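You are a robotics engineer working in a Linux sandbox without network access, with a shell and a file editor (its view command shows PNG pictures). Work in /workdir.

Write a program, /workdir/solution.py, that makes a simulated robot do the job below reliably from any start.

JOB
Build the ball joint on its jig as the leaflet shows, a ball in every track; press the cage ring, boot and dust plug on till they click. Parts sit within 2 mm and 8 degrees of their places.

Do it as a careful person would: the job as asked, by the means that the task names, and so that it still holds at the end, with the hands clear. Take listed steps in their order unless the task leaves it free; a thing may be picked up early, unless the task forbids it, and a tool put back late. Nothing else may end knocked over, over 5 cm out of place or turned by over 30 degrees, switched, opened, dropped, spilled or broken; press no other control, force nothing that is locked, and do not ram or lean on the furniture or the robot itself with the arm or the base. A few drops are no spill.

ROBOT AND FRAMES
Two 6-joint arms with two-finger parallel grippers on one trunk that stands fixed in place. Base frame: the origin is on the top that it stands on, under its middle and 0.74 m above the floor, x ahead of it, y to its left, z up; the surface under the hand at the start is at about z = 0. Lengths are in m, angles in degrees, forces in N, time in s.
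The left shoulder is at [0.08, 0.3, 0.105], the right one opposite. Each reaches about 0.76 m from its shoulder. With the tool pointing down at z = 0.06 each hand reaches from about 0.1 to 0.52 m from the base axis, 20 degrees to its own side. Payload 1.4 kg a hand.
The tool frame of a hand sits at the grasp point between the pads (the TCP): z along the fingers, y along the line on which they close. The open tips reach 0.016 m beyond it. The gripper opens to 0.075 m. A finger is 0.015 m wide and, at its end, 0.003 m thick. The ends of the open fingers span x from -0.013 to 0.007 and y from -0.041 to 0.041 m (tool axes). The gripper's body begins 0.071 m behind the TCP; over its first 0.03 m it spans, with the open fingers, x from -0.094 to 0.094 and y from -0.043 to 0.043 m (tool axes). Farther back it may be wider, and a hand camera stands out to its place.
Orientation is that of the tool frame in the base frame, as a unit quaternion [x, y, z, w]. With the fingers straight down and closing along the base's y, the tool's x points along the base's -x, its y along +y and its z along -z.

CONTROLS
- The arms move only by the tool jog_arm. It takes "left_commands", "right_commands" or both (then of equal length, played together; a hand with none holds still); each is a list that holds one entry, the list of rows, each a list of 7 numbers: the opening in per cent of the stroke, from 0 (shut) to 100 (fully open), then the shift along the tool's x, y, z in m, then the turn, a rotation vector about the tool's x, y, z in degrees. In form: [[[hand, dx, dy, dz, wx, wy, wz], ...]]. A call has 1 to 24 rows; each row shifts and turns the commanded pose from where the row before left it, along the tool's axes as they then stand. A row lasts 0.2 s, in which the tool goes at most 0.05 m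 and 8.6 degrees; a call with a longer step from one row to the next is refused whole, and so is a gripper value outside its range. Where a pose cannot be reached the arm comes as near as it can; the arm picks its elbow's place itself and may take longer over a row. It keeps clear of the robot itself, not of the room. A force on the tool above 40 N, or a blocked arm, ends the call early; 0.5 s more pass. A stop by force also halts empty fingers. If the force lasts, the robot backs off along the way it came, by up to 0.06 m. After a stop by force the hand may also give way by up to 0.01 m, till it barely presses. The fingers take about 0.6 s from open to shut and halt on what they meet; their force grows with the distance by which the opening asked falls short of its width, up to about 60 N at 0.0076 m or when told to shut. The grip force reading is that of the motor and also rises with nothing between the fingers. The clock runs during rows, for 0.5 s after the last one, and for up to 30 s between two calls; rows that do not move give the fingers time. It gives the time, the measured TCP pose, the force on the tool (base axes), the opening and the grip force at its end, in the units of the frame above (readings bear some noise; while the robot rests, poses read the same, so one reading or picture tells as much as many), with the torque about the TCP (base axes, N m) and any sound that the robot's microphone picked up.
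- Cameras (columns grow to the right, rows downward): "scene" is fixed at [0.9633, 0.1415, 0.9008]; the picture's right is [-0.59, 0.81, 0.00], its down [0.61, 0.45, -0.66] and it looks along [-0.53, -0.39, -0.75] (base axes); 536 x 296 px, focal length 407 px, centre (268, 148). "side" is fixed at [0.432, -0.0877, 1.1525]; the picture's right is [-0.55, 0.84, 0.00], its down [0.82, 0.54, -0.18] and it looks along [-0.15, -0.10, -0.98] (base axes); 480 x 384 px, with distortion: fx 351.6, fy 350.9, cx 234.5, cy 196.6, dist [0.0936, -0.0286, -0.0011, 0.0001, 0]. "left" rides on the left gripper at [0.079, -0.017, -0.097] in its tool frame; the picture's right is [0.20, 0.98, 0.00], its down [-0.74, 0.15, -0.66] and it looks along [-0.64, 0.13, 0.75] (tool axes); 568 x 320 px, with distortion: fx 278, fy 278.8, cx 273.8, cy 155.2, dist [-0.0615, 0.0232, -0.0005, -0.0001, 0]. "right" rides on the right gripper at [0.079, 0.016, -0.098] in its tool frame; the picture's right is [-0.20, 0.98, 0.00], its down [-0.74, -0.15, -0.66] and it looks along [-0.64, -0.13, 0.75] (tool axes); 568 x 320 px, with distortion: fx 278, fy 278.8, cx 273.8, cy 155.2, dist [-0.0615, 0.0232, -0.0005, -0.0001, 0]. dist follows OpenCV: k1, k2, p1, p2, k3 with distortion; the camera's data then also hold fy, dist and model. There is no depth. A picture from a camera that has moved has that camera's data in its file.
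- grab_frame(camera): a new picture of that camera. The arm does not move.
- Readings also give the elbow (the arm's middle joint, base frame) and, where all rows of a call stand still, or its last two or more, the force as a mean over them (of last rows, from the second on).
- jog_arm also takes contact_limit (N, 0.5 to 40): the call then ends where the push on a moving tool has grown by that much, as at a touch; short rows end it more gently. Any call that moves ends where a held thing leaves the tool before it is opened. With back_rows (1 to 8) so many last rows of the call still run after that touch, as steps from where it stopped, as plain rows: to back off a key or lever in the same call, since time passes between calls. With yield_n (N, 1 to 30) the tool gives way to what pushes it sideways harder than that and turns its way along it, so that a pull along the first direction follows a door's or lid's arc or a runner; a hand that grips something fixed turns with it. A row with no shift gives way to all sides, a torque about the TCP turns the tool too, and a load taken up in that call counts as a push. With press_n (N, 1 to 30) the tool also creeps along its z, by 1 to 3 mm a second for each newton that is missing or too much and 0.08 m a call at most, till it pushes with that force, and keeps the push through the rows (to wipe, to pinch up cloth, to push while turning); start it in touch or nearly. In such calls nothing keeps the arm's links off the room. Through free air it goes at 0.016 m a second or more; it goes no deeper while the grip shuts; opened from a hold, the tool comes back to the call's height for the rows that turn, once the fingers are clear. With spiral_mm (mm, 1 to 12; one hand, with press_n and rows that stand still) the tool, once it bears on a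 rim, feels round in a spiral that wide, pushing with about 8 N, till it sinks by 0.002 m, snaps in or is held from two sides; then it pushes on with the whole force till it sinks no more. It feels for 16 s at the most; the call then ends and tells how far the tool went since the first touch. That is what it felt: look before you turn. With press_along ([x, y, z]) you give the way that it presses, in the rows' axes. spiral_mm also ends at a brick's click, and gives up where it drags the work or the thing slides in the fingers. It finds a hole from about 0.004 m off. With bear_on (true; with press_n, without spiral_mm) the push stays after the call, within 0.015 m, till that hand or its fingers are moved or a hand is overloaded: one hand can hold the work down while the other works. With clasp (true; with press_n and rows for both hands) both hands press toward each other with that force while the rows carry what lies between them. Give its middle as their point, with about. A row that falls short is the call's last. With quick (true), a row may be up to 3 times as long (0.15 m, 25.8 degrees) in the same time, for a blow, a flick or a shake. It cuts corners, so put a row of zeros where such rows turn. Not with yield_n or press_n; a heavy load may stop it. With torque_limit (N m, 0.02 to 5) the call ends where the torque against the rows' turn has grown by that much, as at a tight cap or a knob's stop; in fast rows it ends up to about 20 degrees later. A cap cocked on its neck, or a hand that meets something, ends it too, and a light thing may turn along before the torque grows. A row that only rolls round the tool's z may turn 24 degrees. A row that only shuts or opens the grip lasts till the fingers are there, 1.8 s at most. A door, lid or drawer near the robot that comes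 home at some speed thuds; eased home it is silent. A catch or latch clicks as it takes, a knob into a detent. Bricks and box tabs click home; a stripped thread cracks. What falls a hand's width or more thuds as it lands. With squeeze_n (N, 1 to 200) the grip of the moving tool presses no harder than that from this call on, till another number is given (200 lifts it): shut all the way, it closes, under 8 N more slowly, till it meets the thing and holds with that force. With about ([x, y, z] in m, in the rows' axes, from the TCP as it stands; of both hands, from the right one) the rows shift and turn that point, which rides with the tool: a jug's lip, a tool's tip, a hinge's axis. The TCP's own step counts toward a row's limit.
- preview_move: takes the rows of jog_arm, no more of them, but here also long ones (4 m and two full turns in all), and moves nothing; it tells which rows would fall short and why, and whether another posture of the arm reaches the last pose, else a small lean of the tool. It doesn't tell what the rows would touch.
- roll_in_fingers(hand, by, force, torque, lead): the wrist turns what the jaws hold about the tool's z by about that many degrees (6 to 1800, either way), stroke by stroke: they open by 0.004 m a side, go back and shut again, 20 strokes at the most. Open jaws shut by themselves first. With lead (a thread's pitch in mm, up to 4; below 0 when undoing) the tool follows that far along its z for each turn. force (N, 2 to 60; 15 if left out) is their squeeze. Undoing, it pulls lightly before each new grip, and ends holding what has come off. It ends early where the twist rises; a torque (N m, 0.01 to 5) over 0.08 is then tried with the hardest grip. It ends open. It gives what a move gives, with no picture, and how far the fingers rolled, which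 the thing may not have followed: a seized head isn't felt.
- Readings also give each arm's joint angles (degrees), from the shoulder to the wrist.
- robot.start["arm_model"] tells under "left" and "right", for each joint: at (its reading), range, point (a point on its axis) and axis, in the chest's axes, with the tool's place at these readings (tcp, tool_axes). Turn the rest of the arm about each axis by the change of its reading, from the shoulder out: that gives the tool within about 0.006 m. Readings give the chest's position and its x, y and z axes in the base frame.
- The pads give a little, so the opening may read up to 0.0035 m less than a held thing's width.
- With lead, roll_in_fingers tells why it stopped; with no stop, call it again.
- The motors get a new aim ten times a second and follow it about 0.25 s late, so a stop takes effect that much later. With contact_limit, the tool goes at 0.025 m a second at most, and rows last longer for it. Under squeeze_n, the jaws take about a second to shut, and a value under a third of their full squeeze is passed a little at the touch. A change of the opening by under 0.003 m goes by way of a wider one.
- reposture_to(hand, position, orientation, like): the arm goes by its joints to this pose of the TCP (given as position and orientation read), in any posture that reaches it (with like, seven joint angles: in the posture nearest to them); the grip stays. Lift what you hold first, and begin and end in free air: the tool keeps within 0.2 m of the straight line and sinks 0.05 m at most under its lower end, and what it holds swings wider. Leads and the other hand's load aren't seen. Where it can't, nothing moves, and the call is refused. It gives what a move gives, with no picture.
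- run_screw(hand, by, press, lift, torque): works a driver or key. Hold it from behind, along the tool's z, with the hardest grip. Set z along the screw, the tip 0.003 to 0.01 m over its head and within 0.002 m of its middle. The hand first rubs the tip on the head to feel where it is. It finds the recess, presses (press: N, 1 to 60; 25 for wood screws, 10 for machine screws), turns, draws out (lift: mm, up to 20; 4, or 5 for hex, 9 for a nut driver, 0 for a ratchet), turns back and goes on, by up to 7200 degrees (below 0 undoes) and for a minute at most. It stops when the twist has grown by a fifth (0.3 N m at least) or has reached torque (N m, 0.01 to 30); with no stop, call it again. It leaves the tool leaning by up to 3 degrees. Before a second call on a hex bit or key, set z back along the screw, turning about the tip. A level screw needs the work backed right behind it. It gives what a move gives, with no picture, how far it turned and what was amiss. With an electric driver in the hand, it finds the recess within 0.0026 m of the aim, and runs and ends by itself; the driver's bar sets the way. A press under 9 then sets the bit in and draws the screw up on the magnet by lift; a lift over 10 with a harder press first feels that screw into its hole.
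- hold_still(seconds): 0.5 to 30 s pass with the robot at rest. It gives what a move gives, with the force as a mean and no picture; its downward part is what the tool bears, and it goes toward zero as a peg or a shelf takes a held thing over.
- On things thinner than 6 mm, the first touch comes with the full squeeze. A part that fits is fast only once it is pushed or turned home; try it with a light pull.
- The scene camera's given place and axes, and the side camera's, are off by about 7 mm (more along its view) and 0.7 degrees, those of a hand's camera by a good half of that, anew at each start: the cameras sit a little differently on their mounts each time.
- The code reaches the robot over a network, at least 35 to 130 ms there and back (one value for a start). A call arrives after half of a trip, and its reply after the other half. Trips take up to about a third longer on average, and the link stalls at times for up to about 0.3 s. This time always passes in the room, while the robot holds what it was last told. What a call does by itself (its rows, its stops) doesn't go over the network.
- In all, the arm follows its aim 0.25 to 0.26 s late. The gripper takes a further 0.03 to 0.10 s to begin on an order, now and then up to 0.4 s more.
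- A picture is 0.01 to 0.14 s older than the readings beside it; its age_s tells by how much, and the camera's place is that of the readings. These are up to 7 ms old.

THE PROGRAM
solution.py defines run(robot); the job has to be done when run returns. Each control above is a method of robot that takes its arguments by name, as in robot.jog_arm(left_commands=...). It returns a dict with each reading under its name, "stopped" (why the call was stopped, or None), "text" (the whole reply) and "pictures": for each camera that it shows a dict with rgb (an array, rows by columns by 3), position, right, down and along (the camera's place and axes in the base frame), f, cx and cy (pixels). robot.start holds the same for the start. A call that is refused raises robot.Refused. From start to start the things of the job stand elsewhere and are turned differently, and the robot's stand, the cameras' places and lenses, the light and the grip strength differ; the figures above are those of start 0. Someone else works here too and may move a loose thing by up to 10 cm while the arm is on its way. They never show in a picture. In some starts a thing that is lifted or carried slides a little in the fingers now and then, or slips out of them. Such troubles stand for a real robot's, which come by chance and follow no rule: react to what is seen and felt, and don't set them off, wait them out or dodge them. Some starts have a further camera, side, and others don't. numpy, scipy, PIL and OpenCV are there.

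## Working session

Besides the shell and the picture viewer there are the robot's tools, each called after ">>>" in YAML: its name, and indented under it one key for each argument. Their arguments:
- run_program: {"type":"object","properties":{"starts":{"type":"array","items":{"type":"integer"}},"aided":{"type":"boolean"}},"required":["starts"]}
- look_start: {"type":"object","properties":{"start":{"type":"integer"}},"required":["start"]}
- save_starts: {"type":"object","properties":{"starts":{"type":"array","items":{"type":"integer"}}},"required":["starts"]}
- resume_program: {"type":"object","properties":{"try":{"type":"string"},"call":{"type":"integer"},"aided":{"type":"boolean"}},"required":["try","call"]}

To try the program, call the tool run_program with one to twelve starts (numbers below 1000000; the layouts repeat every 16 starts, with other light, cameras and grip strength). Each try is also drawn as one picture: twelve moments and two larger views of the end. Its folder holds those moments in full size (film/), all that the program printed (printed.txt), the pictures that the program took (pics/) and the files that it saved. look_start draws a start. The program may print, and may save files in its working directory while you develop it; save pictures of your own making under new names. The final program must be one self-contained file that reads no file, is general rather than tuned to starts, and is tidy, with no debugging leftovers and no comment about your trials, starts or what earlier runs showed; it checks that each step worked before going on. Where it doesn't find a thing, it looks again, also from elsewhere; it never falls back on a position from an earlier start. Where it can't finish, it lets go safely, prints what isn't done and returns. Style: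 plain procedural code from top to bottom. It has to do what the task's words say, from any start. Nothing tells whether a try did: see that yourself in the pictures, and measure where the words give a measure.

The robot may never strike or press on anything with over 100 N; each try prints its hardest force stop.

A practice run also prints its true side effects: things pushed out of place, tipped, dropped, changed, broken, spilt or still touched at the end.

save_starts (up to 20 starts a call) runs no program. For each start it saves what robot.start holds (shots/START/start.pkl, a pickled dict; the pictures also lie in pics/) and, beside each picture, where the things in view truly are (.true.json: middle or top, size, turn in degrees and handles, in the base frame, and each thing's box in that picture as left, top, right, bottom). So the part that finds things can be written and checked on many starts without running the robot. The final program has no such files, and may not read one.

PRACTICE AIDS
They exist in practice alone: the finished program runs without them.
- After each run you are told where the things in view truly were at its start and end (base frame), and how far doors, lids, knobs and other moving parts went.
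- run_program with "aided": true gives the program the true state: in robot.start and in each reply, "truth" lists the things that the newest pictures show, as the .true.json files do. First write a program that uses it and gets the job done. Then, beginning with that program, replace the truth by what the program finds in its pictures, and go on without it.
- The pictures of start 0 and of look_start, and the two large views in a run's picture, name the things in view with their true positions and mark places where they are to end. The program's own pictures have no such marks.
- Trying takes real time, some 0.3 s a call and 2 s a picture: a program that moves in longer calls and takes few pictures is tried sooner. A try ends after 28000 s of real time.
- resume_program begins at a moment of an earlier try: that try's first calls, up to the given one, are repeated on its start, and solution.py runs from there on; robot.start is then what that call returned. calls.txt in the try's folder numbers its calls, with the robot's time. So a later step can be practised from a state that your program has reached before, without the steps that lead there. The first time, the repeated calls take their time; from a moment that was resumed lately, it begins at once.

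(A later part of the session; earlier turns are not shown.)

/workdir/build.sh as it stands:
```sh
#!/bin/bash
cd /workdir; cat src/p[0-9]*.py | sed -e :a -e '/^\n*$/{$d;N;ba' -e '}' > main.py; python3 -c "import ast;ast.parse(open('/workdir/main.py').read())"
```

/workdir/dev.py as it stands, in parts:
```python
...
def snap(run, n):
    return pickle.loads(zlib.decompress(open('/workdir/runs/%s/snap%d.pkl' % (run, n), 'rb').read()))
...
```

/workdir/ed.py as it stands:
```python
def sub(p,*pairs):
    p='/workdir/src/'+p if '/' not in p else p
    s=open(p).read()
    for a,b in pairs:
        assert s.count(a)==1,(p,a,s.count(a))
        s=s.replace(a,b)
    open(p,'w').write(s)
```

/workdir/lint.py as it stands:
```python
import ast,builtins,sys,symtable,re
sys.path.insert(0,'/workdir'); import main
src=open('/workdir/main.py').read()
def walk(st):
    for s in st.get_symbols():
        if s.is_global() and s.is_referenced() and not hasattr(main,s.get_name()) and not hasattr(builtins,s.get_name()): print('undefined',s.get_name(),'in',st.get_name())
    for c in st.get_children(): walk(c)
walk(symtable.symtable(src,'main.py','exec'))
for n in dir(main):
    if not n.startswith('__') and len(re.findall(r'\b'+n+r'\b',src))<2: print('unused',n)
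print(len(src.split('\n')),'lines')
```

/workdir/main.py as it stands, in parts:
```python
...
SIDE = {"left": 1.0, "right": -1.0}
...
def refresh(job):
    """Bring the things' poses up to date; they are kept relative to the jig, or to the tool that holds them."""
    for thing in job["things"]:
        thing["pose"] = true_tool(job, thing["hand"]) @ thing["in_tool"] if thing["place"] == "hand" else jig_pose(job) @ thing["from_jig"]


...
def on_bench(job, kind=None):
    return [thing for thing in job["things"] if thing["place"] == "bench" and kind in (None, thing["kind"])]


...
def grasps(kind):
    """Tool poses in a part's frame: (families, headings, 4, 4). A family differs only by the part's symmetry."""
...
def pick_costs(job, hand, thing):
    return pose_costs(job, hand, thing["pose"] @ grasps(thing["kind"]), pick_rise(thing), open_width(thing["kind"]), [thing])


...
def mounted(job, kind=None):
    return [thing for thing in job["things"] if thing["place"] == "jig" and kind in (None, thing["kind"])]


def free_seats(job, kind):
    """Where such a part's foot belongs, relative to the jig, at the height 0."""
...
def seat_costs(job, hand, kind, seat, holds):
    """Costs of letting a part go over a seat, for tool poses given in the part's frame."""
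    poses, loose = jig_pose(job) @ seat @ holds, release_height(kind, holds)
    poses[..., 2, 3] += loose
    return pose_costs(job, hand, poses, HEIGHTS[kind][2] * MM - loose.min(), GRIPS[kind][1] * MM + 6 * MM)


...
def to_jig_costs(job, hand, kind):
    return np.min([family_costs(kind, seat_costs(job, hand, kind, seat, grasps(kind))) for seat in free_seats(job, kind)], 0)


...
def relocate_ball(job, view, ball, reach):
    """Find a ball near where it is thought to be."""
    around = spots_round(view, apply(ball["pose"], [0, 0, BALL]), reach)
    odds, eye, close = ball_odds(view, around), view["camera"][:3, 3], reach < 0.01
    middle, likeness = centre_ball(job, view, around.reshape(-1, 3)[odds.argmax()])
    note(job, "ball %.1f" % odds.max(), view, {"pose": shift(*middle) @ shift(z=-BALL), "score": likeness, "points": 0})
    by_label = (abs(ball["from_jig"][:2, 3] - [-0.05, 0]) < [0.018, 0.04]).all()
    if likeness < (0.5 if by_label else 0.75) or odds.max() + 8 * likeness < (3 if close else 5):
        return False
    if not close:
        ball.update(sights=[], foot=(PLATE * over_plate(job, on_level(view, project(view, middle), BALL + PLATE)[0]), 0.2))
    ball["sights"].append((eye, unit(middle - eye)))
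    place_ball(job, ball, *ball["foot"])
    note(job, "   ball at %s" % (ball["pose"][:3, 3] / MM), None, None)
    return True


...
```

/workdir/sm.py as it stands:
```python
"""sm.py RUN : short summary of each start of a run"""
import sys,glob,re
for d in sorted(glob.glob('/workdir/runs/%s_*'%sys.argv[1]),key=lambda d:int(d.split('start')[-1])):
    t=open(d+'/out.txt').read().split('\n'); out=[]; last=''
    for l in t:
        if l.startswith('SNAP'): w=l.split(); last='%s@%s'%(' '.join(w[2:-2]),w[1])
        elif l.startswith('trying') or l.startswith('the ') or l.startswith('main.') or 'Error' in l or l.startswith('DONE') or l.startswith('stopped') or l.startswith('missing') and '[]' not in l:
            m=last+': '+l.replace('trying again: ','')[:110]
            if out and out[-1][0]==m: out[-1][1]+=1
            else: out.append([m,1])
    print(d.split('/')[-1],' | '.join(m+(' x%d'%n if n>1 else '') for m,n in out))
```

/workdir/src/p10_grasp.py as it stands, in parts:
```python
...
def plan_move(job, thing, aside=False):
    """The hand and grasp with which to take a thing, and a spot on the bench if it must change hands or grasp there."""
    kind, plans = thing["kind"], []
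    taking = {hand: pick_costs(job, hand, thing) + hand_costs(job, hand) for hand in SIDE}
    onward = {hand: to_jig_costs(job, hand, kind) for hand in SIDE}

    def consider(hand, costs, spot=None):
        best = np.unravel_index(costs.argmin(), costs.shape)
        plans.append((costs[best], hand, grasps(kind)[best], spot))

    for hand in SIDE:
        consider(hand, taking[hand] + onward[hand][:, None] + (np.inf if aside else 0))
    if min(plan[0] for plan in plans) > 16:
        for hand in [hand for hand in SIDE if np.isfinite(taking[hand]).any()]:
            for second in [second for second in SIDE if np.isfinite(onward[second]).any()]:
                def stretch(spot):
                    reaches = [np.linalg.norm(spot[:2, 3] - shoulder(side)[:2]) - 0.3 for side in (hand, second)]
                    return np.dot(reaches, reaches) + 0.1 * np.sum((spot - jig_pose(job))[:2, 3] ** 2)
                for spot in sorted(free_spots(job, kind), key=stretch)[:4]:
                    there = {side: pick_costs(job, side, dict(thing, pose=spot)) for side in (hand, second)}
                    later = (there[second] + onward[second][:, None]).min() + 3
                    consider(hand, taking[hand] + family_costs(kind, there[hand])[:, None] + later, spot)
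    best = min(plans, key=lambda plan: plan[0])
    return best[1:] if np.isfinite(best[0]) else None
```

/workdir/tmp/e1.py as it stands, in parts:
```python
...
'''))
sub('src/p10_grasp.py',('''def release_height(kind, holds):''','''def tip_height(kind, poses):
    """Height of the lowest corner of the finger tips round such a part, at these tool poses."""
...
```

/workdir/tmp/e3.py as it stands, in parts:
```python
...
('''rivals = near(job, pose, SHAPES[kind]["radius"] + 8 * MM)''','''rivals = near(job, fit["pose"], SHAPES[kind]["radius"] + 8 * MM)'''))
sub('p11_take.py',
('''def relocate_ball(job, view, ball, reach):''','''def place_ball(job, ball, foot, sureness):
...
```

```bash
cd /workdir && cat > /tmp/e.py <<'E'
from ed import sub
sub('p11_take.py',('''    by_label = (abs(ball["from_jig"][:2, 3] - [-0.05, 0]) < [0.018, 0.04]).all()
    if likeness < (0.5 if by_label else 0.75) or odds.max() + 8 * likeness < (3 if close else 5):
        return False
''','''    if ball["merit"] > 0.2 and (abs(ball["from_jig"][:2, 3] - [-0.05, 0]) < [0.018, 0.04]).all():
        likeness = max(likeness, 1.1)  # on the jig's label the letters round a ball are as busy as it is
    if likeness < 0.75 or odds.max() + 8 * likeness < (3 if close else 5):
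        return False
'''))
E
PYTHONPATH=. python3 /tmp/e.py && ./build.sh && python3 lint.py; cat > t_dbg.py <<'E'
import dev,main as M,numpy as np,glob,time
from main import *
job=dev.snap('025_start120',369); refresh(job)
for h in SIDE: job[h]['trail']=[]
seat=free_seats(job,'ball'); print(len(seat))
c=seat_costs(job,'right','ball',seat[0],grasps('ball')); 
np.set_printoptions(precision=1,linewidth=250); print(c[5:11])
for r,n in (('025_start120',369),('025_start122',477),('025_start110',98)):
  job=dev.snap(r,n); refresh(job)
  for t in on_bench(job):
    if t['merit']<.12: continue
    t0=time.time(); tk={h:pick_costs(job,h,t) for h in SIDE}; on={h:to_jig_costs(job,h,t['kind']) for h in SIDE} if t['kind']!='dust plug' or mounted(job,'boot') else {h:np.zeros(1) for h in SIDE}
    print(t['kind'],t['pose'][:2,3].round(2)*100,[('%.1f %.1f %.1f'%(tk[h].min(),on[h].min(),(tk[h]+on[h][:,None]).min())) for h in SIDE],'%.1fs'%(time.time()-t0))
E
python3 t_dbg.py
```

```text
undefined x in top
undefined y in top
undefined rim in top
2357 lines
1
[[ inf  inf  inf  inf  inf  inf  inf  inf  inf  inf  inf  inf  inf  inf  inf  inf  inf  inf  inf  inf  inf  inf  inf  inf]
 [ inf  inf  inf  inf  inf  inf  inf  inf  inf  inf  inf  inf  inf  inf  inf  inf  inf  inf  inf  inf  inf  inf  inf  inf]
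 [ inf  inf  inf  inf  inf  inf  inf  inf  inf  inf  inf  inf  inf  inf  inf  inf  inf  inf  inf 12.9  inf  inf  inf  inf]
 [ inf  inf  inf  inf  inf  inf  inf  inf  inf  inf  inf  inf  inf  inf  inf  inf  inf 11.3 11.  11.3  inf  inf  inf  inf]
 [ inf  inf  inf  inf  inf  inf  inf  inf  inf  inf  inf  inf  inf  inf  inf  inf  inf 11.  10.4 11.   inf  inf  inf  inf]
 [ inf  inf  inf  inf  inf  inf  inf  inf  inf  inf  inf  inf  inf  inf  inf  inf  inf 10.9 10.1 10.9  inf  inf  inf  inf]]
cage ring [ 20. -13.] ['1.7 6.9 8.7', '0.6 7.0 7.7'] 0.3s
ball [ 58. -24.] ['inf 7.8 inf', '2.9 9.9 12.8'] 0.2s
boot [55. 10.] ['3.2 1.6 5.4', '6.5 1.4 10.7'] 0.1s
dust plug [24. -4.] ['1.1 0.0 1.1', '0.8 0.0 0.8'] 0.2s
dust plug [22. 33.] ['0.4 2.4 3.0', '6.6 3.1 12.0'] 0.2sTraceback (most recent call last):
  File "/workdir/t_dbg.py", line 12, in <module>
    t0=time.time(); tk={h:pick_costs(job,h,t) for h in SIDE}; on={h:to_jig_costs(job,h,t['kind']) for h in SIDE} if t['kind']!='dust plug' or mounted(job,'boot') else {h:np.zeros(1) for h in SIDE}
                                                                    ~~~~~~~~~~~~^^^^^^^^^^^^^^^^^
  File "/workdir/main.py", line 1701, in to_jig_costs
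    return np.min([family_costs(kind, seat_costs(job, hand, kind, seat, grasps(kind))) for seat in free_seats(job, kind)], 0)
           ~~~~~~^^^^^^^^^^^^^^^^^^^^^^^^^^^^^^^^^^^^^^^^^^^^^^^^^^^^^^^^^^^^^^^^^^^^^^^^^^^^^^^^^^^^^^^^^^^^^^^^^^^^^^^^^^^^
    return _wrapreduction(a, np.minimum, 'min', axis, None, out,
                          keepdims=keepdims, initial=initial, where=where)
    return ufunc.reduce(obj, axis, dtype, out, **passkwargs)
           ~~~~~~~~~~~~^^^^^^^^^^^^^^^^^^^^^^^^^^^^^^^^^^^^^
ValueError: zero-size array to reduction operation minimum which has no identity
```

```bash
cd /workdir && cat > /tmp/e.py <<'E'
from ed import sub
sub('p10_grasp.py',('''    if min(plan[0] for plan in plans) > 16:''','''    if min(plan[0] for plan in plans) > 13 + min(costs.min() for costs in onward.values()):'''))
E
PYTHONPATH=. python3 /tmp/e.py && ./build.sh && python3 lint.py
```

```text
undefined x in top
undefined y in top
undefined rim in top
2357 lines
```

>>> run_program:
  starts: [110,120,122,123,124,125,126,127,128,129]
  aided: true

```text
start 110: the program ran to its end; ended at 903 s after 709 calls; force stops 0; side effects: none; picture: runs/026_start110/film.png
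truly, at the start (base frame, m): outer race middle [0.005, -0.149, 0.013], turned 153.0 degrees; ball cage middle [0.104, 0.042, 0.009], turned 85.0 degrees; inner race middle [0.363, -0.116, 0.017], turned -62.0 degrees; steel ball middle [0.262, -0.277, 0.008], turned -79.0 degrees; steel ball middle [0.358, -0.547, 0.008], turned -139.0 degrees; steel ball middle [0.429, -0.347, 0.018], turned 22.0 degrees; steel ball middle [0.191, -0.214, 0.018], turned 13.0 degrees; steel ball middle [0.481, -0.233, 0.008], turned 175.0 degrees; steel ball middle [0.475, -0.286, 0.008], turned -48.0 degrees; cage ring middle [0.3, -0.044, 0.006], turned -129.0 degrees; rubber boot middle [0.174, -0.355, 0.035], turned -20.0 degrees; dust plug middle [0.351, -0.215, 0.015], turned 23.0 degrees; ball holder middle [0.373, -0.355, 0.005], turned -45.0 degrees; stepped jaw middle [0.527, -0.418, 0.012], turned -51.0 degrees; stepped jaw middle [0.485, -0.461, 0.012], turned -41.0 degrees; stepped jaw middle [0.567, -0.378, 0.012], turned -42.0 degrees
truly, at the end (base frame, m): outer race middle [0.222, -0.175, 0.033], turned -45.0 degrees; ball cage middle [0.221, -0.175, 0.034], turned -166.0 degrees; inner race middle [0.221, -0.175, 0.042], turned -105.0 degrees; steel ball middle [0.195, -0.182, 0.036], turned -63.0 degrees; steel ball middle [0.24, -0.194, 0.036], turned 30.0 degrees; steel ball middle [0.229, -0.148, 0.035], turned -77.0 degrees; steel ball middle [0.183, -0.204, 0.018], turned 70.0 degrees; steel ball middle [0.215, -0.202, 0.036], turned -73.0 degrees; steel ball middle [0.202, -0.155, 0.036], turned -93.0 degrees; cage ring middle [0.3, -0.044, 0.006], turned -129.0 degrees; rubber boot middle [0.174, -0.355, 0.035], turned -20.0 degrees; dust plug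 middle [0.351, -0.215, 0.015], turned 23.0 degrees; ball holder middle [0.369, -0.358, 0.005], turned -47.0 degrees; thumb nut middle [-0.136, 0.14, 0.007], turned -135.0 degrees; thumb nut middle [-0.185, 0.19, 0.007], turned -135.0 degrees; roller middle [-0.201, 0.028, 0.016], turned -45.0 degrees
99, in approach
    thing, (hand, grasp, spot) = choose_thing(job, kind, aside)
                                 ~~~~~~~~~~~~^^^^^^^^^^^^^^^^^^
  File "/workdir/main.py", line 1893, in choose_thing
    raise Trouble("no %s was found within reach" % kind)
main.Trouble: no ball was found within reach

start 120: the program ran to its end; ended at 613 s after 559 calls; force stops 0; side effects: bj ball4 is still touched; picture: runs/026_start120/film.png
truly, at the start (base frame, m): outer race middle [0.383, -0.222, 0.013], turned 5.0 degrees; ball cage middle [0.339, 0.08, 0.009], turned 68.0 degrees; inner race middle [0.124, 0.037, 0.017], turned -96.0 degrees; steel ball middle [0.192, 0.144, 0.008], turned 162.0 degrees; steel ball middle [0.575, -0.237, 0.008], turned 51.0 degrees; steel ball middle [0.483, -0.097, 0.008], turned -9.0 degrees; steel ball middle [0.472, 0.0, 0.008], turned 78.0 degrees; steel ball middle [0.639, -0.027, 0.008], turned 162.0 degrees; steel ball middle [0.43, 0.007, 0.008], turned 80.0 degrees; cage ring middle [0.197, -0.128, 0.006], turned 165.0 degrees; rubber boot middle [0.548, 0.096, 0.035], turned -135.0 degrees; dust plug middle [0.231, -0.039, 0.015], turned -112.0 degrees; leaflet middle [0.463, 0.321, 0.133], turned -9.0 degrees; ball holder middle [0.565, -0.037, 0.005], turned 0.0 degrees; stepped jaw middle [0.719, 0.083, 0.012], turned 3.0 degrees; stepped jaw middle [0.719, 0.027, 0.012], turned -6.0 degrees
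truly, at the end (base frame, m): outer race middle [0.33, -0.017, 0.033], turned 60.0 degrees; ball cage middle [0.33, -0.017, 0.034], turned 61.0 degrees; inner race middle [0.33, -0.017, 0.042], turned -120.0 degrees; steel ball middle [0.344, 0.007, 0.036], turned 10.0 degrees; steel ball middle [0.575, -0.237, 0.008], turned 51.0 degrees; steel ball middle [0.344, -0.041, 0.036], turned 98.0 degrees; steel ball middle [0.302, -0.017, 0.036], turned -22.0 degrees; steel ball middle [0.379, -0.027, 0.07], turned 136.0 degrees; steel ball middle [0.316, -0.041, 0.036], turned 100.0 degrees; cage ring middle [0.197, -0.128, 0.006], turned 165.0 degrees; rubber boot middle [0.548, 0.096, 0.035], turned -135.0 degrees; dust plug middle [0.231, -0.039, 0.015], turned -112.0 degrees; ball holder middle [0.565, -0.037, 0.005], turned 0.0 degrees; leaflet middle [0.463, 0.321, 0.133], turned -9.0 degrees; stepped jaw middle [0.719, -0.033, 0.012], turned 4.0 degrees; stepped jaw middle [0.719, 0.027, 0.012], turned -6.0 degrees
ne 7, in body
    kind=still_to_fit(job)[0]; job['snap'](kind); fit_part(job,kind)
                                                  ~~~~~~~~^^^^^^^^^^
  File "/workdir/main.py", line 2300, in fit_part
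    raise Trouble("the %s could not be fitted" % kind)
main.Trouble: the ball could not be fitted

start 122: the program ran to its end; ended at 555 s after 521 calls; force stops 0; side effects: none; picture: runs/026_start122/film.png
truly, at the start (base frame, m): outer race middle [0.118, 0.072, 0.013], turned -47.0 degrees; ball cage middle [0.387, 0.195, 0.009], turned 6.0 degrees; inner race middle [0.199, 0.203, 0.017], turned -150.0 degrees; steel ball middle [0.228, -0.255, 0.008], turned 176.0 degrees; steel ball middle [0.521, -0.24, 0.008], turned -145.0 degrees; steel ball middle [0.105, -0.055, 0.008], turned -165.0 degrees; steel ball middle [0.481, -0.268, 0.008], turned 83.0 degrees; steel ball middle [0.298, 0.183, 0.008], turned -136.0 degrees; steel ball middle [0.26, 0.175, 0.008], turned 93.0 degrees; cage ring middle [0.409, 0.104, 0.006], turned 34.0 degrees; rubber boot middle [0.415, -0.153, 0.035], turned -1.0 degrees; dust plug middle [0.211, 0.331, 0.015], turned 68.0 degrees; stepped jaw middle [0.383, -0.319, 0.012], turned -87.0 degrees; stepped jaw middle [0.327, -0.319, 0.012], turned -96.0 degrees; stepped jaw middle [0.267, -0.319, 0.012], turned -86.0 degrees; ball holder middle [0.263, -0.165, 0.005], turned -90.0 degrees
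truly, at the end (base frame, m): outer race middle [0.283, 0.07, 0.033], turned -30.0 degrees; ball cage middle [0.283, 0.07, 0.034], turned 31.0 degrees; inner race middle [0.283, 0.07, 0.042], turned 150.0 degrees; steel ball middle [0.259, 0.056, 0.036], turned -59.0 degrees; steel ball middle [0.307, 0.083, 0.036], turned -91.0 degrees; steel ball middle [0.259, 0.084, 0.036], turned 29.0 degrees; cage ring middle [0.283, 0.07, 0.05], turned -26.0 degrees; rubber boot middle [0.283, 0.07, 0.074], turned 30.0 degrees; dust plug middle [0.283, 0.07, 0.113], turned -37.0 degrees; roller middle [0.128, 0.512, 0.016], turned -90.0 degrees; roller middle [0.128, 0.545, 0.016], turned -90.0 degrees; roller middle [0.128, 0.578, 0.016], turned -90.0 degrees; roller rest middle [0.128, 0.578, 0.01], turned -90.0 degrees; thumb nut middle [0.253, 0.545, 0.007], turned -180.0 degrees; roller middle [0.128, 0.611, 0.016], turned -90.0 degrees; stepped jaw middle [0.267, -0.319, 0.012], turned -86.0 degrees
DONE

start 123: the program ran to its end; ended at 569 s after 545 calls; force stops 0; side effects: none; picture: runs/026_start123/film.png
truly, at the start (base frame, m): outer race middle [0.158, 0.056, 0.013], turned 74.0 degrees; ball cage middle [0.279, 0.314, 0.009], turned 109.0 degrees; inner race middle [0.372, 0.298, 0.017], turned 114.0 degrees; steel ball middle [0.33, 0.205, 0.018], turned -7.0 degrees; steel ball middle [0.239, 0.055, 0.008], turned 79.0 degrees; steel ball middle [0.317, 0.132, 0.018], turned -83.0 degrees; steel ball middle [0.139, 0.191, 0.008], turned 7.0 degrees; steel ball middle [0.087, -0.124, 0.008], turned -41.0 degrees; steel ball middle [0.387, 0.014, 0.008], turned 151.0 degrees; cage ring middle [0.323, 0.057, 0.006],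 turned -65.0 degrees; rubber boot middle [0.492, -0.11, 0.035], turned -136.0 degrees; dust plug middle [0.412, 0.123, 0.015], turned -125.0 degrees; stepped jaw middle [0.383, -0.219, 0.012], turned -87.0 degrees; stepped jaw middle [0.327, -0.219, 0.012], turned -96.0 degrees; stepped jaw middle [0.267, -0.219, 0.012], turned -86.0 degrees; leaflet middle [0.593, 0.195, 0.133], turned -101.0 degrees
truly, at the end (base frame, m): outer race middle [0.283, 0.17, 0.033], turned 90.0 degrees; ball cage middle [0.283, 0.17, 0.034], turned 90.0 degrees; inner race middle [0.283, 0.17, 0.042], turned 90.0 degrees; steel ball middle [0.307, 0.183, 0.036], turned -44.0 degrees; steel ball middle [0.26, 0.184, 0.036], turned 99.0 degrees; steel ball middle [0.307, 0.157, 0.036], turned -75.0 degrees; steel ball middle [0.283, 0.197, 0.036], turned -48.0 degrees; steel ball middle [0.283, 0.143, 0.036], turned -33.0 degrees; steel ball middle [0.26, 0.156, 0.036], turned -101.0 degrees; cage ring middle [0.283, 0.17, 0.05], turned -48.0 degrees; rubber boot middle [0.283, 0.17, 0.074], turned -106.0 degrees; dust plug middle [0.283, 0.17, 0.113], turned -62.0 degrees; roller middle [0.128, 0.612, 0.016], turned -90.0 degrees; roller middle [0.128, 0.645, 0.016], turned -90.0 degrees; roller middle [0.128, 0.678, 0.016], turned -90.0 degrees; setting ring middle [0.266, -0.67, 0.013], turned 180.0 degrees
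DONE

start 124: the program ran to its end; ended at 502 s after 476 calls; force stops 0; side effects: none; picture: runs/026_start124/film.png
truly, at the start (base frame, m): outer race middle [0.128, 0.127, 0.013], turned 28.0 degrees; ball cage middle [0.253, -0.059, 0.009], turned -137.0 degrees; inner race middle [0.256, 0.258, 0.017], turned -108.0 degrees; steel ball middle [0.484, -0.216, 0.008], turned -36.0 degrees; steel ball middle [0.124, -0.053, 0.018], turned -145.0 degrees; steel ball middle [0.319, -0.119, 0.008], turned 149.0 degrees; steel ball middle [0.379, -0.146, 0.008], turned 155.0 degrees; steel ball middle [0.429, -0.079, 0.008], turned -3.0 degrees; steel ball middle [0.434, 0.046, 0.008], turned 67.0 degrees; cage ring middle [0.366, -0.01, 0.006], turned -161.0 degrees; rubber boot middle [0.294, -0.207, 0.035], turned 172.0 degrees; dust plug middle [0.339, 0.171, 0.015], turned -106.0 degrees; stepped jaw middle [0.383, -0.319, 0.012], turned -87.0 degrees; stepped jaw middle [0.327, -0.319, 0.012], turned -96.0 degrees; stepped jaw middle [0.267, -0.319, 0.012], turned -86.0 degrees; leaflet middle [0.567, 0.117, 0.133], turned -88.0 degrees
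truly, at the end (base frame, m): outer race middle [0.283, 0.07, 0.033], turned 30.0 degrees; ball cage middle [0.283, 0.07, 0.034], turned -90.0 degrees; inner race middle [0.283, 0.07, 0.042], turned -150.0 degrees; steel ball middle [0.307, 0.083, 0.036], turned -20.0 degrees; steel ball middle [0.259, 0.056, 0.036], turned 4.0 degrees; steel ball middle [0.282, 0.097, 0.036], turned 102.0 degrees; steel ball middle [0.307, 0.056, 0.036], turned -67.0 degrees; steel ball middle [0.283, 0.042, 0.036], turned -64.0 degrees; steel ball middle [0.259, 0.083, 0.036], turned 174.0 degrees; cage ring middle [0.283, 0.07, 0.05], turned -84.0 degrees; rubber boot middle [0.283, 0.07, 0.074], turned -156.0 degrees; dust plug middle [0.283, 0.07, 0.113], turned -105.0 degrees; roller middle [0.128, 0.512, 0.016], turned -90.0 degrees; roller middle [0.128, 0.545, 0.016], turned -90.0 degrees; thumb nut middle [0.253, 0.545, 0.007], turned -180.0 degrees; roller middle [0.128, 0.578, 0.016], turned -90.0 degrees
DONE

start 125: the program ran to its end; ended at 497 s after 460 calls; force stops 0; side effects: none; picture: runs/026_start125/film.png
truly, at the start (base frame, m): outer race middle [0.348, 0.329, 0.013], turned 178.0 degrees; ball cage middle [0.313, 0.472, 0.009], turned -137.0 degrees; inner race middle [0.252, 0.028, 0.017], turned -123.0 degrees; steel ball middle [0.103, 0.022, 0.008], turned -21.0 degrees; steel ball middle [0.154, -0.018, 0.008], turned -43.0 degrees; steel ball middle [0.07, -0.042, 0.008], turned 152.0 degrees; steel ball middle [0.451, -0.125, 0.008], turned -31.0 degrees; steel ball middle [0.344, -0.002, 0.008], turned -94.0 degrees; steel ball middle [0.335, 0.066, 0.008], turned -74.0 degrees; cage ring middle [0.225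, 0.308, 0.006], turned 9.0 degrees; rubber boot middle [0.142, 0.14, 0.035], turned -8.0 degrees; dust plug middle [0.154, 0.354, 0.015], turned -115.0 degrees; stepped jaw middle [0.383, -0.219, 0.012], turned -87.0 degrees; stepped jaw middle [0.327, -0.219, 0.012], turned -96.0 degrees; stepped jaw middle [0.267, -0.219, 0.012], turned -86.0 degrees; leaflet middle [0.585, 0.177, 0.133], turned -80.0 degrees
truly, at the end (base frame, m): outer race middle [0.283, 0.17, 0.033], turned -150.0 degrees; inner race middle [0.283, 0.17, 0.042], turned -90.0 degrees; steel ball middle [0.259, 0.156, 0.036], turned 102.0 degrees; steel ball middle [0.283, 0.143, 0.036], turned -59.0 degrees; steel ball middle [0.306, 0.184, 0.036], turned -180.0 degrees; steel ball middle [0.306, 0.156, 0.036], turned 8.0 degrees; steel ball middle [0.282, 0.198, 0.036], turned -135.0 degrees; steel ball middle [0.259, 0.184, 0.036], turned -46.0 degrees; cage ring middle [0.283, 0.17, 0.05], turned -43.0 degrees; rubber boot middle [0.283, 0.17, 0.074], turned 7.0 degrees; dust plug middle [0.283, 0.17, 0.113], turned -103.0 degrees; stepped jaw middle [0.383, -0.219, 0.012], turned -87.0 degrees; stepped jaw middle [0.327, -0.219, 0.012], turned -96.0 degrees; stepped jaw middle [0.267, -0.219, 0.012], turned -86.0 degrees; roller middle [0.128, 0.612, 0.016], turned -90.0 degrees; roller middle [0.128, 0.645, 0.016], turned -90.0 degrees
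DONE

start 126: the program ran to its end; ended at 725 s after 545 calls; force stops 0; side effects: bj inner is still touched; picture: runs/026_start126/film.png
truly, at the start (base frame, m): outer race middle [0.005, -0.149, 0.013], turned 153.0 degrees; ball cage middle [0.104, 0.042, 0.009], turned 85.0 degrees; inner race middle [0.363, -0.116, 0.017], turned -62.0 degrees; steel ball middle [0.358, -0.547, 0.008], turned -139.0 degrees; steel ball middle [0.429, -0.347, 0.018], turned 22.0 degrees; steel ball middle [0.191, -0.214, 0.018], turned 13.0 degrees; steel ball middle [0.481, -0.233, 0.008], turned 175.0 degrees; steel ball middle [0.475, -0.286, 0.008], turned -48.0 degrees; cage ring middle [0.3, -0.044, 0.006], turned -129.0 degrees; rubber boot middle [0.174, -0.355, 0.035], turned -20.0 degrees; dust plug middle [0.351, -0.215, 0.015], turned 23.0 degrees; ball holder middle [0.373, -0.355, 0.005], turned -45.0 degrees; stepped jaw middle [0.485, -0.461, 0.012], turned -41.0 degrees; stepped jaw middle [0.567, -0.378, 0.012], turned -42.0 degrees; leaflet middle [0.559, -0.057, 0.133], turned -45.0 degrees
truly, at the end (base frame, m): outer race middle [0.221, -0.174, 0.033], turned 135.0 degrees; ball cage middle [0.221, -0.174, 0.034], turned -164.0 degrees; inner race middle [0.412, -0.172, 0.071], turned -89.0 degrees; steel ball middle [0.262, -0.277, 0.008], turned -79.0 degrees; steel ball middle [0.429, -0.347, 0.018], turned 22.0 degrees; steel ball middle [0.191, -0.214, 0.018], turned 13.0 degrees; steel ball middle [0.481, -0.233, 0.008], turned 175.0 degrees; steel ball middle [0.475, -0.286, 0.008], turned -48.0 degrees; cage ring middle [0.3, -0.044, 0.006], turned -129.0 degrees; rubber boot middle [0.174, -0.355, 0.035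], turned -20.0 degrees; dust plug middle [0.351, -0.215, 0.015], turned 23.0 degrees; leaflet middle [0.559, -0.057, 0.133], turned -45.0 degrees; ball holder middle [0.373, -0.355, 0.005], turned -45.0 degrees; stepped jaw middle [0.567, -0.378, 0.012], turned -42.0 degrees; stepped jaw middle [0.527, -0.418, 0.012], turned -51.0 degrees; stepped jaw middle [0.485, -0.461, 0.012], turned -41.0 degrees
in body
    kind=still_to_fit(job)[0]; job['snap'](kind); fit_part(job,kind)
                                                  ~~~~~~~~^^^^^^^^^^
  File "/workdir/main.py", line 2300, in fit_part
    raise Trouble("the %s could not be fitted" % kind)
main.Trouble: the inner race could not be fitted

start 127: the program ran to its end; ended at 474 s after 389 calls; force stops 0; side effects: none; picture: runs/026_start127/film.png
truly, at the start (base frame, m): outer race middle [0.138, -0.089, 0.013], turned 79.0 degrees; ball cage middle [0.34, -0.249, 0.009], turned -149.0 degrees; inner race middle [0.469, 0.022, 0.017], turned 168.0 degrees; steel ball middle [0.649, -0.136, 0.008], turned -124.0 degrees; steel ball middle [0.479, -0.085, 0.008], turned 93.0 degrees; steel ball middle [0.383, -0.047, 0.018], turned -68.0 degrees; steel ball middle [0.665, -0.185, 0.008], turned -160.0 degrees; steel ball middle [0.429, -0.035, 0.008], turned 26.0 degrees; steel ball middle [0.543, 0.058, 0.008], turned -63.0 degrees; cage ring middle [0.132, 0.053, 0.006], turned -158.0 degrees; rubber boot middle [0.345, 0.133, 0.035], turned -161.0 degrees; dust plug middle [0.334, -0.165, 0.015], turned -166.0 degrees; leaflet middle [0.353, 0.347, 0.133], turned -2.0 degrees; ball holder middle [0.565, -0.037, 0.005], turned 0.0 degrees; stepped jaw middle [0.719, -0.033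, 0.012], turned 4.0 degrees
truly, at the end (base frame, m): outer race middle [0.33, -0.017, 0.033], turned 60.0 degrees; ball cage middle [0.33, -0.017, 0.034], turned -60.0 degrees; inner race middle [0.487, -0.02, 0.023], turned -166.0 degrees; steel ball middle [0.649, -0.136, 0.008], turned -124.0 degrees; steel ball middle [0.479, -0.085, 0.008], turned 93.0 degrees; steel ball middle [0.308, -0.21, 0.008], turned -136.0 degrees; steel ball middle [0.665, -0.185, 0.008], turned -160.0 degrees; steel ball middle [0.429, -0.035, 0.008], turned 26.0 degrees; steel ball middle [0.543, 0.058, 0.008], turned -63.0 degrees; cage ring middle [0.132, 0.053, 0.006], turned -158.0 degrees; rubber boot middle [0.345, 0.133, 0.035], turned -161.0 degrees; dust plug middle [0.334, -0.165, 0.015], turned -166.0 degrees; leaflet middle [0.353, 0.347, 0.133], turned -2.0 degrees; ball holder middle [0.565, -0.037, 0.005], turned 0.0 degrees; stepped jaw middle [0.719, -0.033, 0.012], turned 4.0 degrees; stepped jaw middle [0.719, 0.027, 0.012], turned -6.0 degrees
 approach
    thing, (hand, grasp, spot) = choose_thing(job, kind, aside)
                                 ~~~~~~~~~~~~^^^^^^^^^^^^^^^^^^
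  File "/workdir/main.py", line 1893, in choose_thing
    raise Trouble("no %s was found within reach" % kind)
main.Trouble: no inner race was found within reach

start 128: the program ran to its end; ended at 644 s after 559 calls; force stops 0; side effects: none; picture: runs/026_start128/film.png
truly, at the start (base frame, m): outer race middle [0.179, -0.026, 0.013], turned -32.0 degrees; ball cage middle [0.103, 0.092, 0.009], turned 113.0 degrees; inner race middle [0.482, -0.084, 0.017], turned 26.0 degrees; steel ball middle [0.535, -0.151, 0.008], turned 123.0 degrees; steel ball middle [0.268, -0.021, 0.018], turned -158.0 degrees; steel ball middle [0.17, 0.059, 0.008], turned 82.0 degrees; steel ball middle [0.237, 0.082, 0.008], turned 37.0 degrees; cage ring middle [0.207, -0.194, 0.006], turned 121.0 degrees; rubber boot middle [0.454, 0.085, 0.035], turned -126.0 degrees; dust plug middle [0.386, -0.139, 0.015], turned -134.0 degrees; ball holder middle [0.565, -0.037, 0.005], turned 0.0 degrees; stepped jaw middle [0.719, 0.083, 0.012], turned 3.0 degrees; stepped jaw middle [0.719, 0.027, 0.012], turned -6.0 degrees; stepped jaw middle [0.719, -0.033, 0.012], turned 4.0 degrees
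truly, at the end (base frame, m): outer race middle [0.33, -0.017, 0.033], turned -60.0 degrees; ball cage middle [0.33, -0.017, 0.034], turned 180.0 degrees; inner race middle [0.33, -0.017, 0.042], turned 60.0 degrees; steel ball middle [0.316, 0.007, 0.036], turned 142.0 degrees; steel ball middle [0.344, -0.041, 0.036], turned 119.0 degrees; steel ball middle [0.302, -0.017, 0.036], turned -55.0 degrees; cage ring middle [0.33, -0.017, 0.05], turned 137.0 degrees; rubber boot middle [0.33, -0.017, 0.074], turned -138.0 degrees; dust plug middle [0.33, -0.017, 0.113], turned -116.0 degrees; roller middle [-0.112, -0.172, 0.016], turned 0.0 degrees
DONE

start 129: the program ran to its end; ended at 560 s after 536 calls; force stops 0; side effects: none; picture: runs/026_start129/film.png
truly, at the start (base frame, m): outer race middle [0.197, -0.002, 0.013], turned 140.0 degrees; ball cage middle [0.339, -0.053, 0.009], turned -164.0 degrees; inner race middle [0.441, -0.232, 0.017], turned -17.0 degrees; steel ball middle [0.44, -0.448, 0.008], turned 44.0 degrees; steel ball middle [0.369, -0.268, 0.008], turned -80.0 degrees; steel ball middle [0.241, -0.352, 0.008], turned 172.0 degrees; steel ball middle [0.35, -0.487, 0.008], turned -80.0 degrees; steel ball middle [0.393, -0.138, 0.008], turned 104.0 degrees; steel ball middle [0.194, -0.212, 0.008], turned -97.0 degrees; cage ring middle [0.469, -0.124, 0.006], turned -161.0 degrees; rubber boot middle [0.578, -0.293, 0.035], turned 130.0 degrees; dust plug middle [0.142, 0.058, 0.015], turned 128.0 degrees; ball holder middle [0.444, -0.355, 0.005], turned -45.0 degrees; stepped jaw middle [0.556, -0.461, 0.012], turned -41.0 degrees; stepped jaw middle [0.598, -0.418, 0.012], turned -51.0 degrees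; stepped jaw middle [0.638, -0.378, 0.012], turned -42.0 degrees
truly, at the end (base frame, m): outer race middle [0.292, -0.174, 0.033], turned 75.0 degrees; ball cage middle [0.292, -0.175, 0.034], turned -165.0 degrees; inner race middle [0.292, -0.175, 0.042], turned 15.0 degrees; steel ball middle [0.311, -0.194, 0.036], turned -99.0 degrees; steel ball middle [0.319, -0.167, 0.036], turned -155.0 degrees; steel ball middle [0.299, -0.148, 0.036], turned -117.0 degrees; steel ball middle [0.265, -0.182, 0.036], turned 127.0 degrees; steel ball middle [0.285, -0.201, 0.036], turned -111.0 degrees; cage ring middle [0.292, -0.175, 0.05], turned -135.0 degrees; rubber boot middle [0.292, -0.174, 0.074], turned 161.0 degrees; dust plug middle [0.292, -0.174, 0.113], turned 40.0 degrees; ball holder middle [0.444, -0.355, 0.005], turned -45.0 degrees; leaflet middle [0.538, 0.02, 0.133], turned -45.0 degrees; stepped jaw middle [0.556, -0.461, 0.012], turned -41.0 degrees; stepped jaw middle [0.598, -0.418, 0.012], turned -51.0 degrees
DONE
```

```bash
cd /workdir; python3 sm.py 026 | cut -c1-700; grep -v observe runs/026_start110/out.txt | cut -c1-170 | sed -n 8,40p
```

```text
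026_start110 : the fingers missed the ball | outer race@119: the right arm fell short | inner race@206: the inner race is not between the fingers | inner race@206: the inner race is not in its place | ball@368: the ball is not in its place | ball@491: the ball is not where it was seen x3 | fail@709: main.Trouble: no ball was found within reach
026_start120 ball@318: the right arm fell short | ball@318: there is no clear way for the ball x7 | ball@318: the right arm fell short | ball@318: there is no clear way for the ball x11 | fail@559: main.Trouble: the ball could not be fitted
026_start122 end@519: DONE
026_start123 end@543: DONE
026_start124 end@474: DONE
026_start125 ball cage@56: the ball cage is not where it was seen | end@458: DONE
026_start126 : the fingers came down on the jig beside the ball | outer race@72: the hand cannot get to the outer race | outer race@72: there is no clear way for the outer race x3 | outer race@72: the hand cannot get to the outer race x2 | ball cage@218: the hand cannot get to the ball cage | ball cage@218: the left hand has come down on something | inner race@303: the hand cannot get to the inner race x5 | inner race@303: there is no clear way for the inner race x7 | inner race@303: the inner race has to be taken anew | inner race@303: the hand cannot get to the inner race | inner race@303: there is no clear way for the inner race x6 | fail@545: main.Trouble: the inner race could not be fit
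026_start127 : the ball is not where it was seen | : missing ['ball'] | outer race@67: the right arm was stopped (stopped in row 11 (right hand): the held thing left the tool; the commanded pose is | outer race@67: the outer race is not in its place | inner race@191: the right arm was stopped (stopped in row 1 (right hand): the held thing left the tool; the commanded pose is  | inner race@191: the inner race is not in its place | fail@389: main.Trouble: no inner race was found within reach
026_start128 end@557: DONE
026_start129 cage ring@356: the cage ring is not where it was seen | end@534: DONE
54 #17 ball -0.1 0.55 0 [ 182.94 -219.64   10.73] y0.0 t0.0 TRUE c [ 191. -214.   18.] d [-8.06 -5.64  0.23] yaw -17.0 tilt 0
54     ball at [ 183.29 -218.79   10.  ] 
56 #18 ball 0.3 0.81 0 [ 183.03 -218.58   10.11] y0.0 t0.0 TRUE c [ 191. -214.   18.] d [-7.97 -4.58 -0.39] yaw -17.0 tilt 0
56     ball at [ 183.15 -218.56   10.  ] 
58     touch step 4.9 of 4.0 tips 21.2 
59     touch step 4.3 of 4.0 tips 16.9 
60     touch step 2.0 of 4.0 tips 14.8 
61     touch step 0.3 of 4.0 tips 14.5 
64 #19 ball -1.5 0.78 0 [ 180.9  -225.52   12.68] y0.0 t0.0 TRUE c [ 191. -214.   18.] d [-10.1  -11.52   2.18] yaw -17.0 tilt 0
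64     ball at [ 180.27 -226.16   14.37] 
69     shut on ball 0.0 tips -2.5 
trying again: the fingers missed the ball
80 #21 ball -0.7 0.59 0 [ 175.63 -215.29   15.14] y0.0 t0.0 TRUE c [ 183. -204.   18.] d [ -7.37 -11.29   4.64] yaw -20.0 tilt 67
80     ball at [ 177.29 -209.52   10.  ] 
missing []
SNAP 119 outer race clock 221
123 #31 outer race 0.57 385 [  -3.45 -152.13    1.32] y3.0 t0.6 TRUE c [   5. -149.   13.] d [-8.49 -3.26  1.32] yaw 3.0 tilt 0
125 #32 outer race 0.63 367 [  -3.18 -153.95    0.6 ] y2.8 t0.3 TRUE c [   5. -149.   13.] d [-8.19 -5.02  0.6 ] yaw 3.0 tilt 0
127 #33 outer race 0.66 345 [  -3.97 -154.85    0.21] y3.1 t0.3 TRUE c [   5. -149.   13.] d [-8.99 -5.93  0.21] yaw 3.0 tilt 0
trying again: the right arm fell short
138 #34 outer race 0.67 386 [  -3.36 -152.73    0.49] y3.0 t0.6 TRUE c [   5. -149.   13.] d [-8.23 -3.78  0.49] yaw 3.0 tilt 0
140 #35 outer race 0.63 365 [  -1.92 -153.34    0.92] y2.8 t0.4 TRUE c [   5. -149.   13.] d [-6.83 -4.38  0.92] yaw 3.0 tilt 0
142 #36 outer race 0.69 344 [  -1.58 -154.18    0.78] y2.9 t0.1 TRUE c [   5. -149.   13.] d [-6.56 -5.19  0.78] yaw 3.0 tilt 0
143     shut on outer race 11.8 tips 9.2 
145 #37 held outer race 0.71 318 [   0.44 -154.83   15.9 ] y2.4 t0.3 TRUE c [   6. -150.   28.] d [-5.5  -4.85  0.9 ] yaw 3.0 tilt 0
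152 #38 held outer race 0.71 325 [ 217.46 -181.52   58.05] y-14.9 t0.9 TRUE c [ 226. -175.   72.] d [-8.73 -6.59 -0.95] yaw -15.0 tilt 1
152 #39 jig 0.78 282 [ 212.76 -180.97   -0.65] y-15.4 t0.5 
157 #40 held outer race 0.77 324 [ 215.09 -181.44   27.59] y-15.6 t0.4 TRUE c [ 224. -174.   41.] d [-8.87 -7.36 -0.41] yaw -15.0 tilt 1
157 #41 jig 0.78 266 [ 212.74 -181.6    -0.07] y-15.2 t0.3 
157  off [-2.06 -0.7  27.69] -0.4 tilt 0.3 
163 #42 held outer race 0.74 325 [ 213.8  -181.14   28.42] y-15.5 t0.2 TRUE c [ 221. -174.   41.] d [-7.15 -7.16  0.42] yaw -15.0 tilt 1
163 #43 jig 0.78 266 [ 214.39 -181.27    0.58] y-15.4 t0.1 
163  off [ 0.61  0.05 27.9 ] -0.1 tilt 0.2 
```

```bash
cd /workdir && grep -v observe runs/026_start126/out.txt | cut -c1-170 | sed -n '8,16p'; grep -v observe runs/026_start126/out.txt | awk '/SNAP.*inner race/{f=1} f' | cut -c1-170 | head -30; echo; grep -v observe runs/026_start127/out.txt | awk '/SNAP.*inner race/{f=1} f' | cut -c1-170 | head -24
```

```text
27 #12 ball 0.1 0.63 0 [ 182.62 -218.76   10.74] y0.0 t0.0 TRUE c [ 191. -214.   18.] d [-8.38 -4.76  0.24] yaw -17.0 tilt 0
27     ball at [ 182.95 -217.83   10.  ] 
29 #13 ball 1.1 0.83 0 [ 182.95 -217.83   10.  ] y0.0 t0.0 TRUE c [ 191. -214.   18.] d [-8.05 -3.83 -0.5 ] yaw -17.0 tilt 0
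29     ball at [ 182.95 -217.83   10.  ] 
30     touch step 3.4 of 4.0 tips 26.8 
31     touch step 4.9 of 4.0 tips 21.9 
32     touch step 3.9 of 4.0 tips 18.0 
33     touch step 0.8 of 4.0 tips 17.2 
34     touch step 0.2 of 4.0 tips 16.9 
SNAP 303 inner race clock 227
trying again: the hand cannot get to the inner race
trying again: the hand cannot get to the inner race
trying again: the hand cannot get to the inner race
trying again: the hand cannot get to the inner race
trying again: the hand cannot get to the inner race
437 #64 inner race 0.79 173 [ 354.92 -122.06   -2.49] y27.7 t1.6 TRUE c [ 363. -116.   17.] d [-7.89 -5.61 -2.5 ] yaw 28.0 tilt 0
439 #65 inner race 0.61 187 [ 355.45 -119.43    0.11] y27.5 t2.2 TRUE c [ 363. -116.   17.] d [-7.62 -4.07  0.1 ] yaw 28.0 tilt 0
441 #66 inner race 0.61 183 [ 355.97 -121.98    0.59] y27.5 t1.3 TRUE c [ 363. -116.   17.] d [-7.17 -6.34  0.59] yaw 28.0 tilt 0
443     shut on inner race 29.1 tips 23.4 
445 #67 held inner race 0.66 141 [ 355.67 -123.     11.99] y27.3 t1.4 TRUE c [ 362. -116.   29.] d [-6.36 -7.4  -0.01] yaw 28.0 tilt 0
trying again: there is no clear way for the inner race
trying again: there is no clear way for the inner race
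trying again: there is no clear way for the inner race
trying again: there is no clear way for the inner race
trying again: there is no clear way for the inner race
trying again: there is no clear way for the inner race
trying again: there is no clear way for the inner race
trying again: the inner race has to be taken anew
trying again: the hand cannot get to the inner race
519 #68 inner race 0.57 200 [ 407.1  -177.18   -0.46] y0.1 t1.2 TRUE c [ 414. -171.   17.] d [-6.93 -6.54 -0.47] yaw 1.0 tilt 0
521 #69 inner race 0.58 192 [ 405.91 -178.99   -0.31] y-0.2 t0.9 TRUE c [ 414. -171.   17.] d [-7.97 -8.23 -0.31] yaw 1.0 tilt 0
523 #70 inner race 0.60 177 [ 406.47 -180.08   -0.77] y-0.0 t0.9 TRUE c [ 414. -171.   17.] d [-7.56 -9.35 -0.77] yaw 1.0 tilt 0
524     shut on inner race 29.2 tips 23.2 
526 #71 held inner race 0.59 144 [ 405.34 -180.79   11.36] y-0.4 t0.8 TRUE c [ 412. -171.   28.] d [ -6.59 -10.03   0.36] yaw 1.0 tilt 0
trying again: there is no clear way for the inner race
trying again: there is no clear way for the inner race
trying again: there is no clear way for the inner race
trying again: there is no clear way for the inner race
trying again: there is no clear way for the inner race

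SNAP 191 inner race clock 228
197 #72 inner race 0.44 186 [493.41  30.02   2.68] y18.2 t0.9 TRUE c [469.  22.  17.] d [24.66  7.93  2.67] yaw 18.0 tilt 0
199 #73 inner race 0.42 186 [492.72  29.17  -0.81] y18.0 t0.9 TRUE c [469.  22.  17.] d [23.99  7.17 -0.82] yaw 18.0 tilt 0
201 #74 inner race 0.45 185 [493.43  29.31  -0.55] y18.0 t0.4 TRUE c [469.  22.  17.] d [24.56  7.3  -0.55] yaw 18.0 tilt 0
204     shut on inner race 29.3 tips 19.9 
206 #75 held inner race 0.50 145 [493.28  26.36  11.25] y17.6 t0.3 TRUE c [468.  19.  27.] d [25.33  7.43  1.25] yaw 17.0 tilt 0
trying again: the right arm was stopped (stopped in row 1 (right hand): the held thing left the tool; the commanded pose is now the measured one)
the inner race is not in its place
231 #79 jig 0.74 885 [337.44 -32.35  14.87] y-27.3 t4.3 
235 #80 jig 0.74 978 [343.93   0.37  -1.58] y-26.5 t0.5 
238 #81 jig 0.70 849 [340.73  -7.37   5.3 ] y-26.7 t0.9 
241 #82 jig 0.73 816 [338.57   1.77   1.18] y-25.8 t0.4 
244 #83 jig 0.67 807 [336.17   5.13  -1.84] y-26.0 t0.4 
SNAP 389 fail clock 233
Traceback (most recent call last):
  File "/workdir/dev2.py", line 25, in wrap_run
    try: body(job)
         ~~~~^^^^^
  File "solution.py", line 7, in body
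    kind=still_to_fit(job)[0]; job['snap'](kind); fit_part(job,kind)
                                                  ~~~~~~~~^^^^^^^^^^
  File "/workdir/main.py", line 2291, in fit_part
    hand, spot = take(job, kind, aside)
                 ~~~~^^^^^^^^^^^^^^^^^^
```

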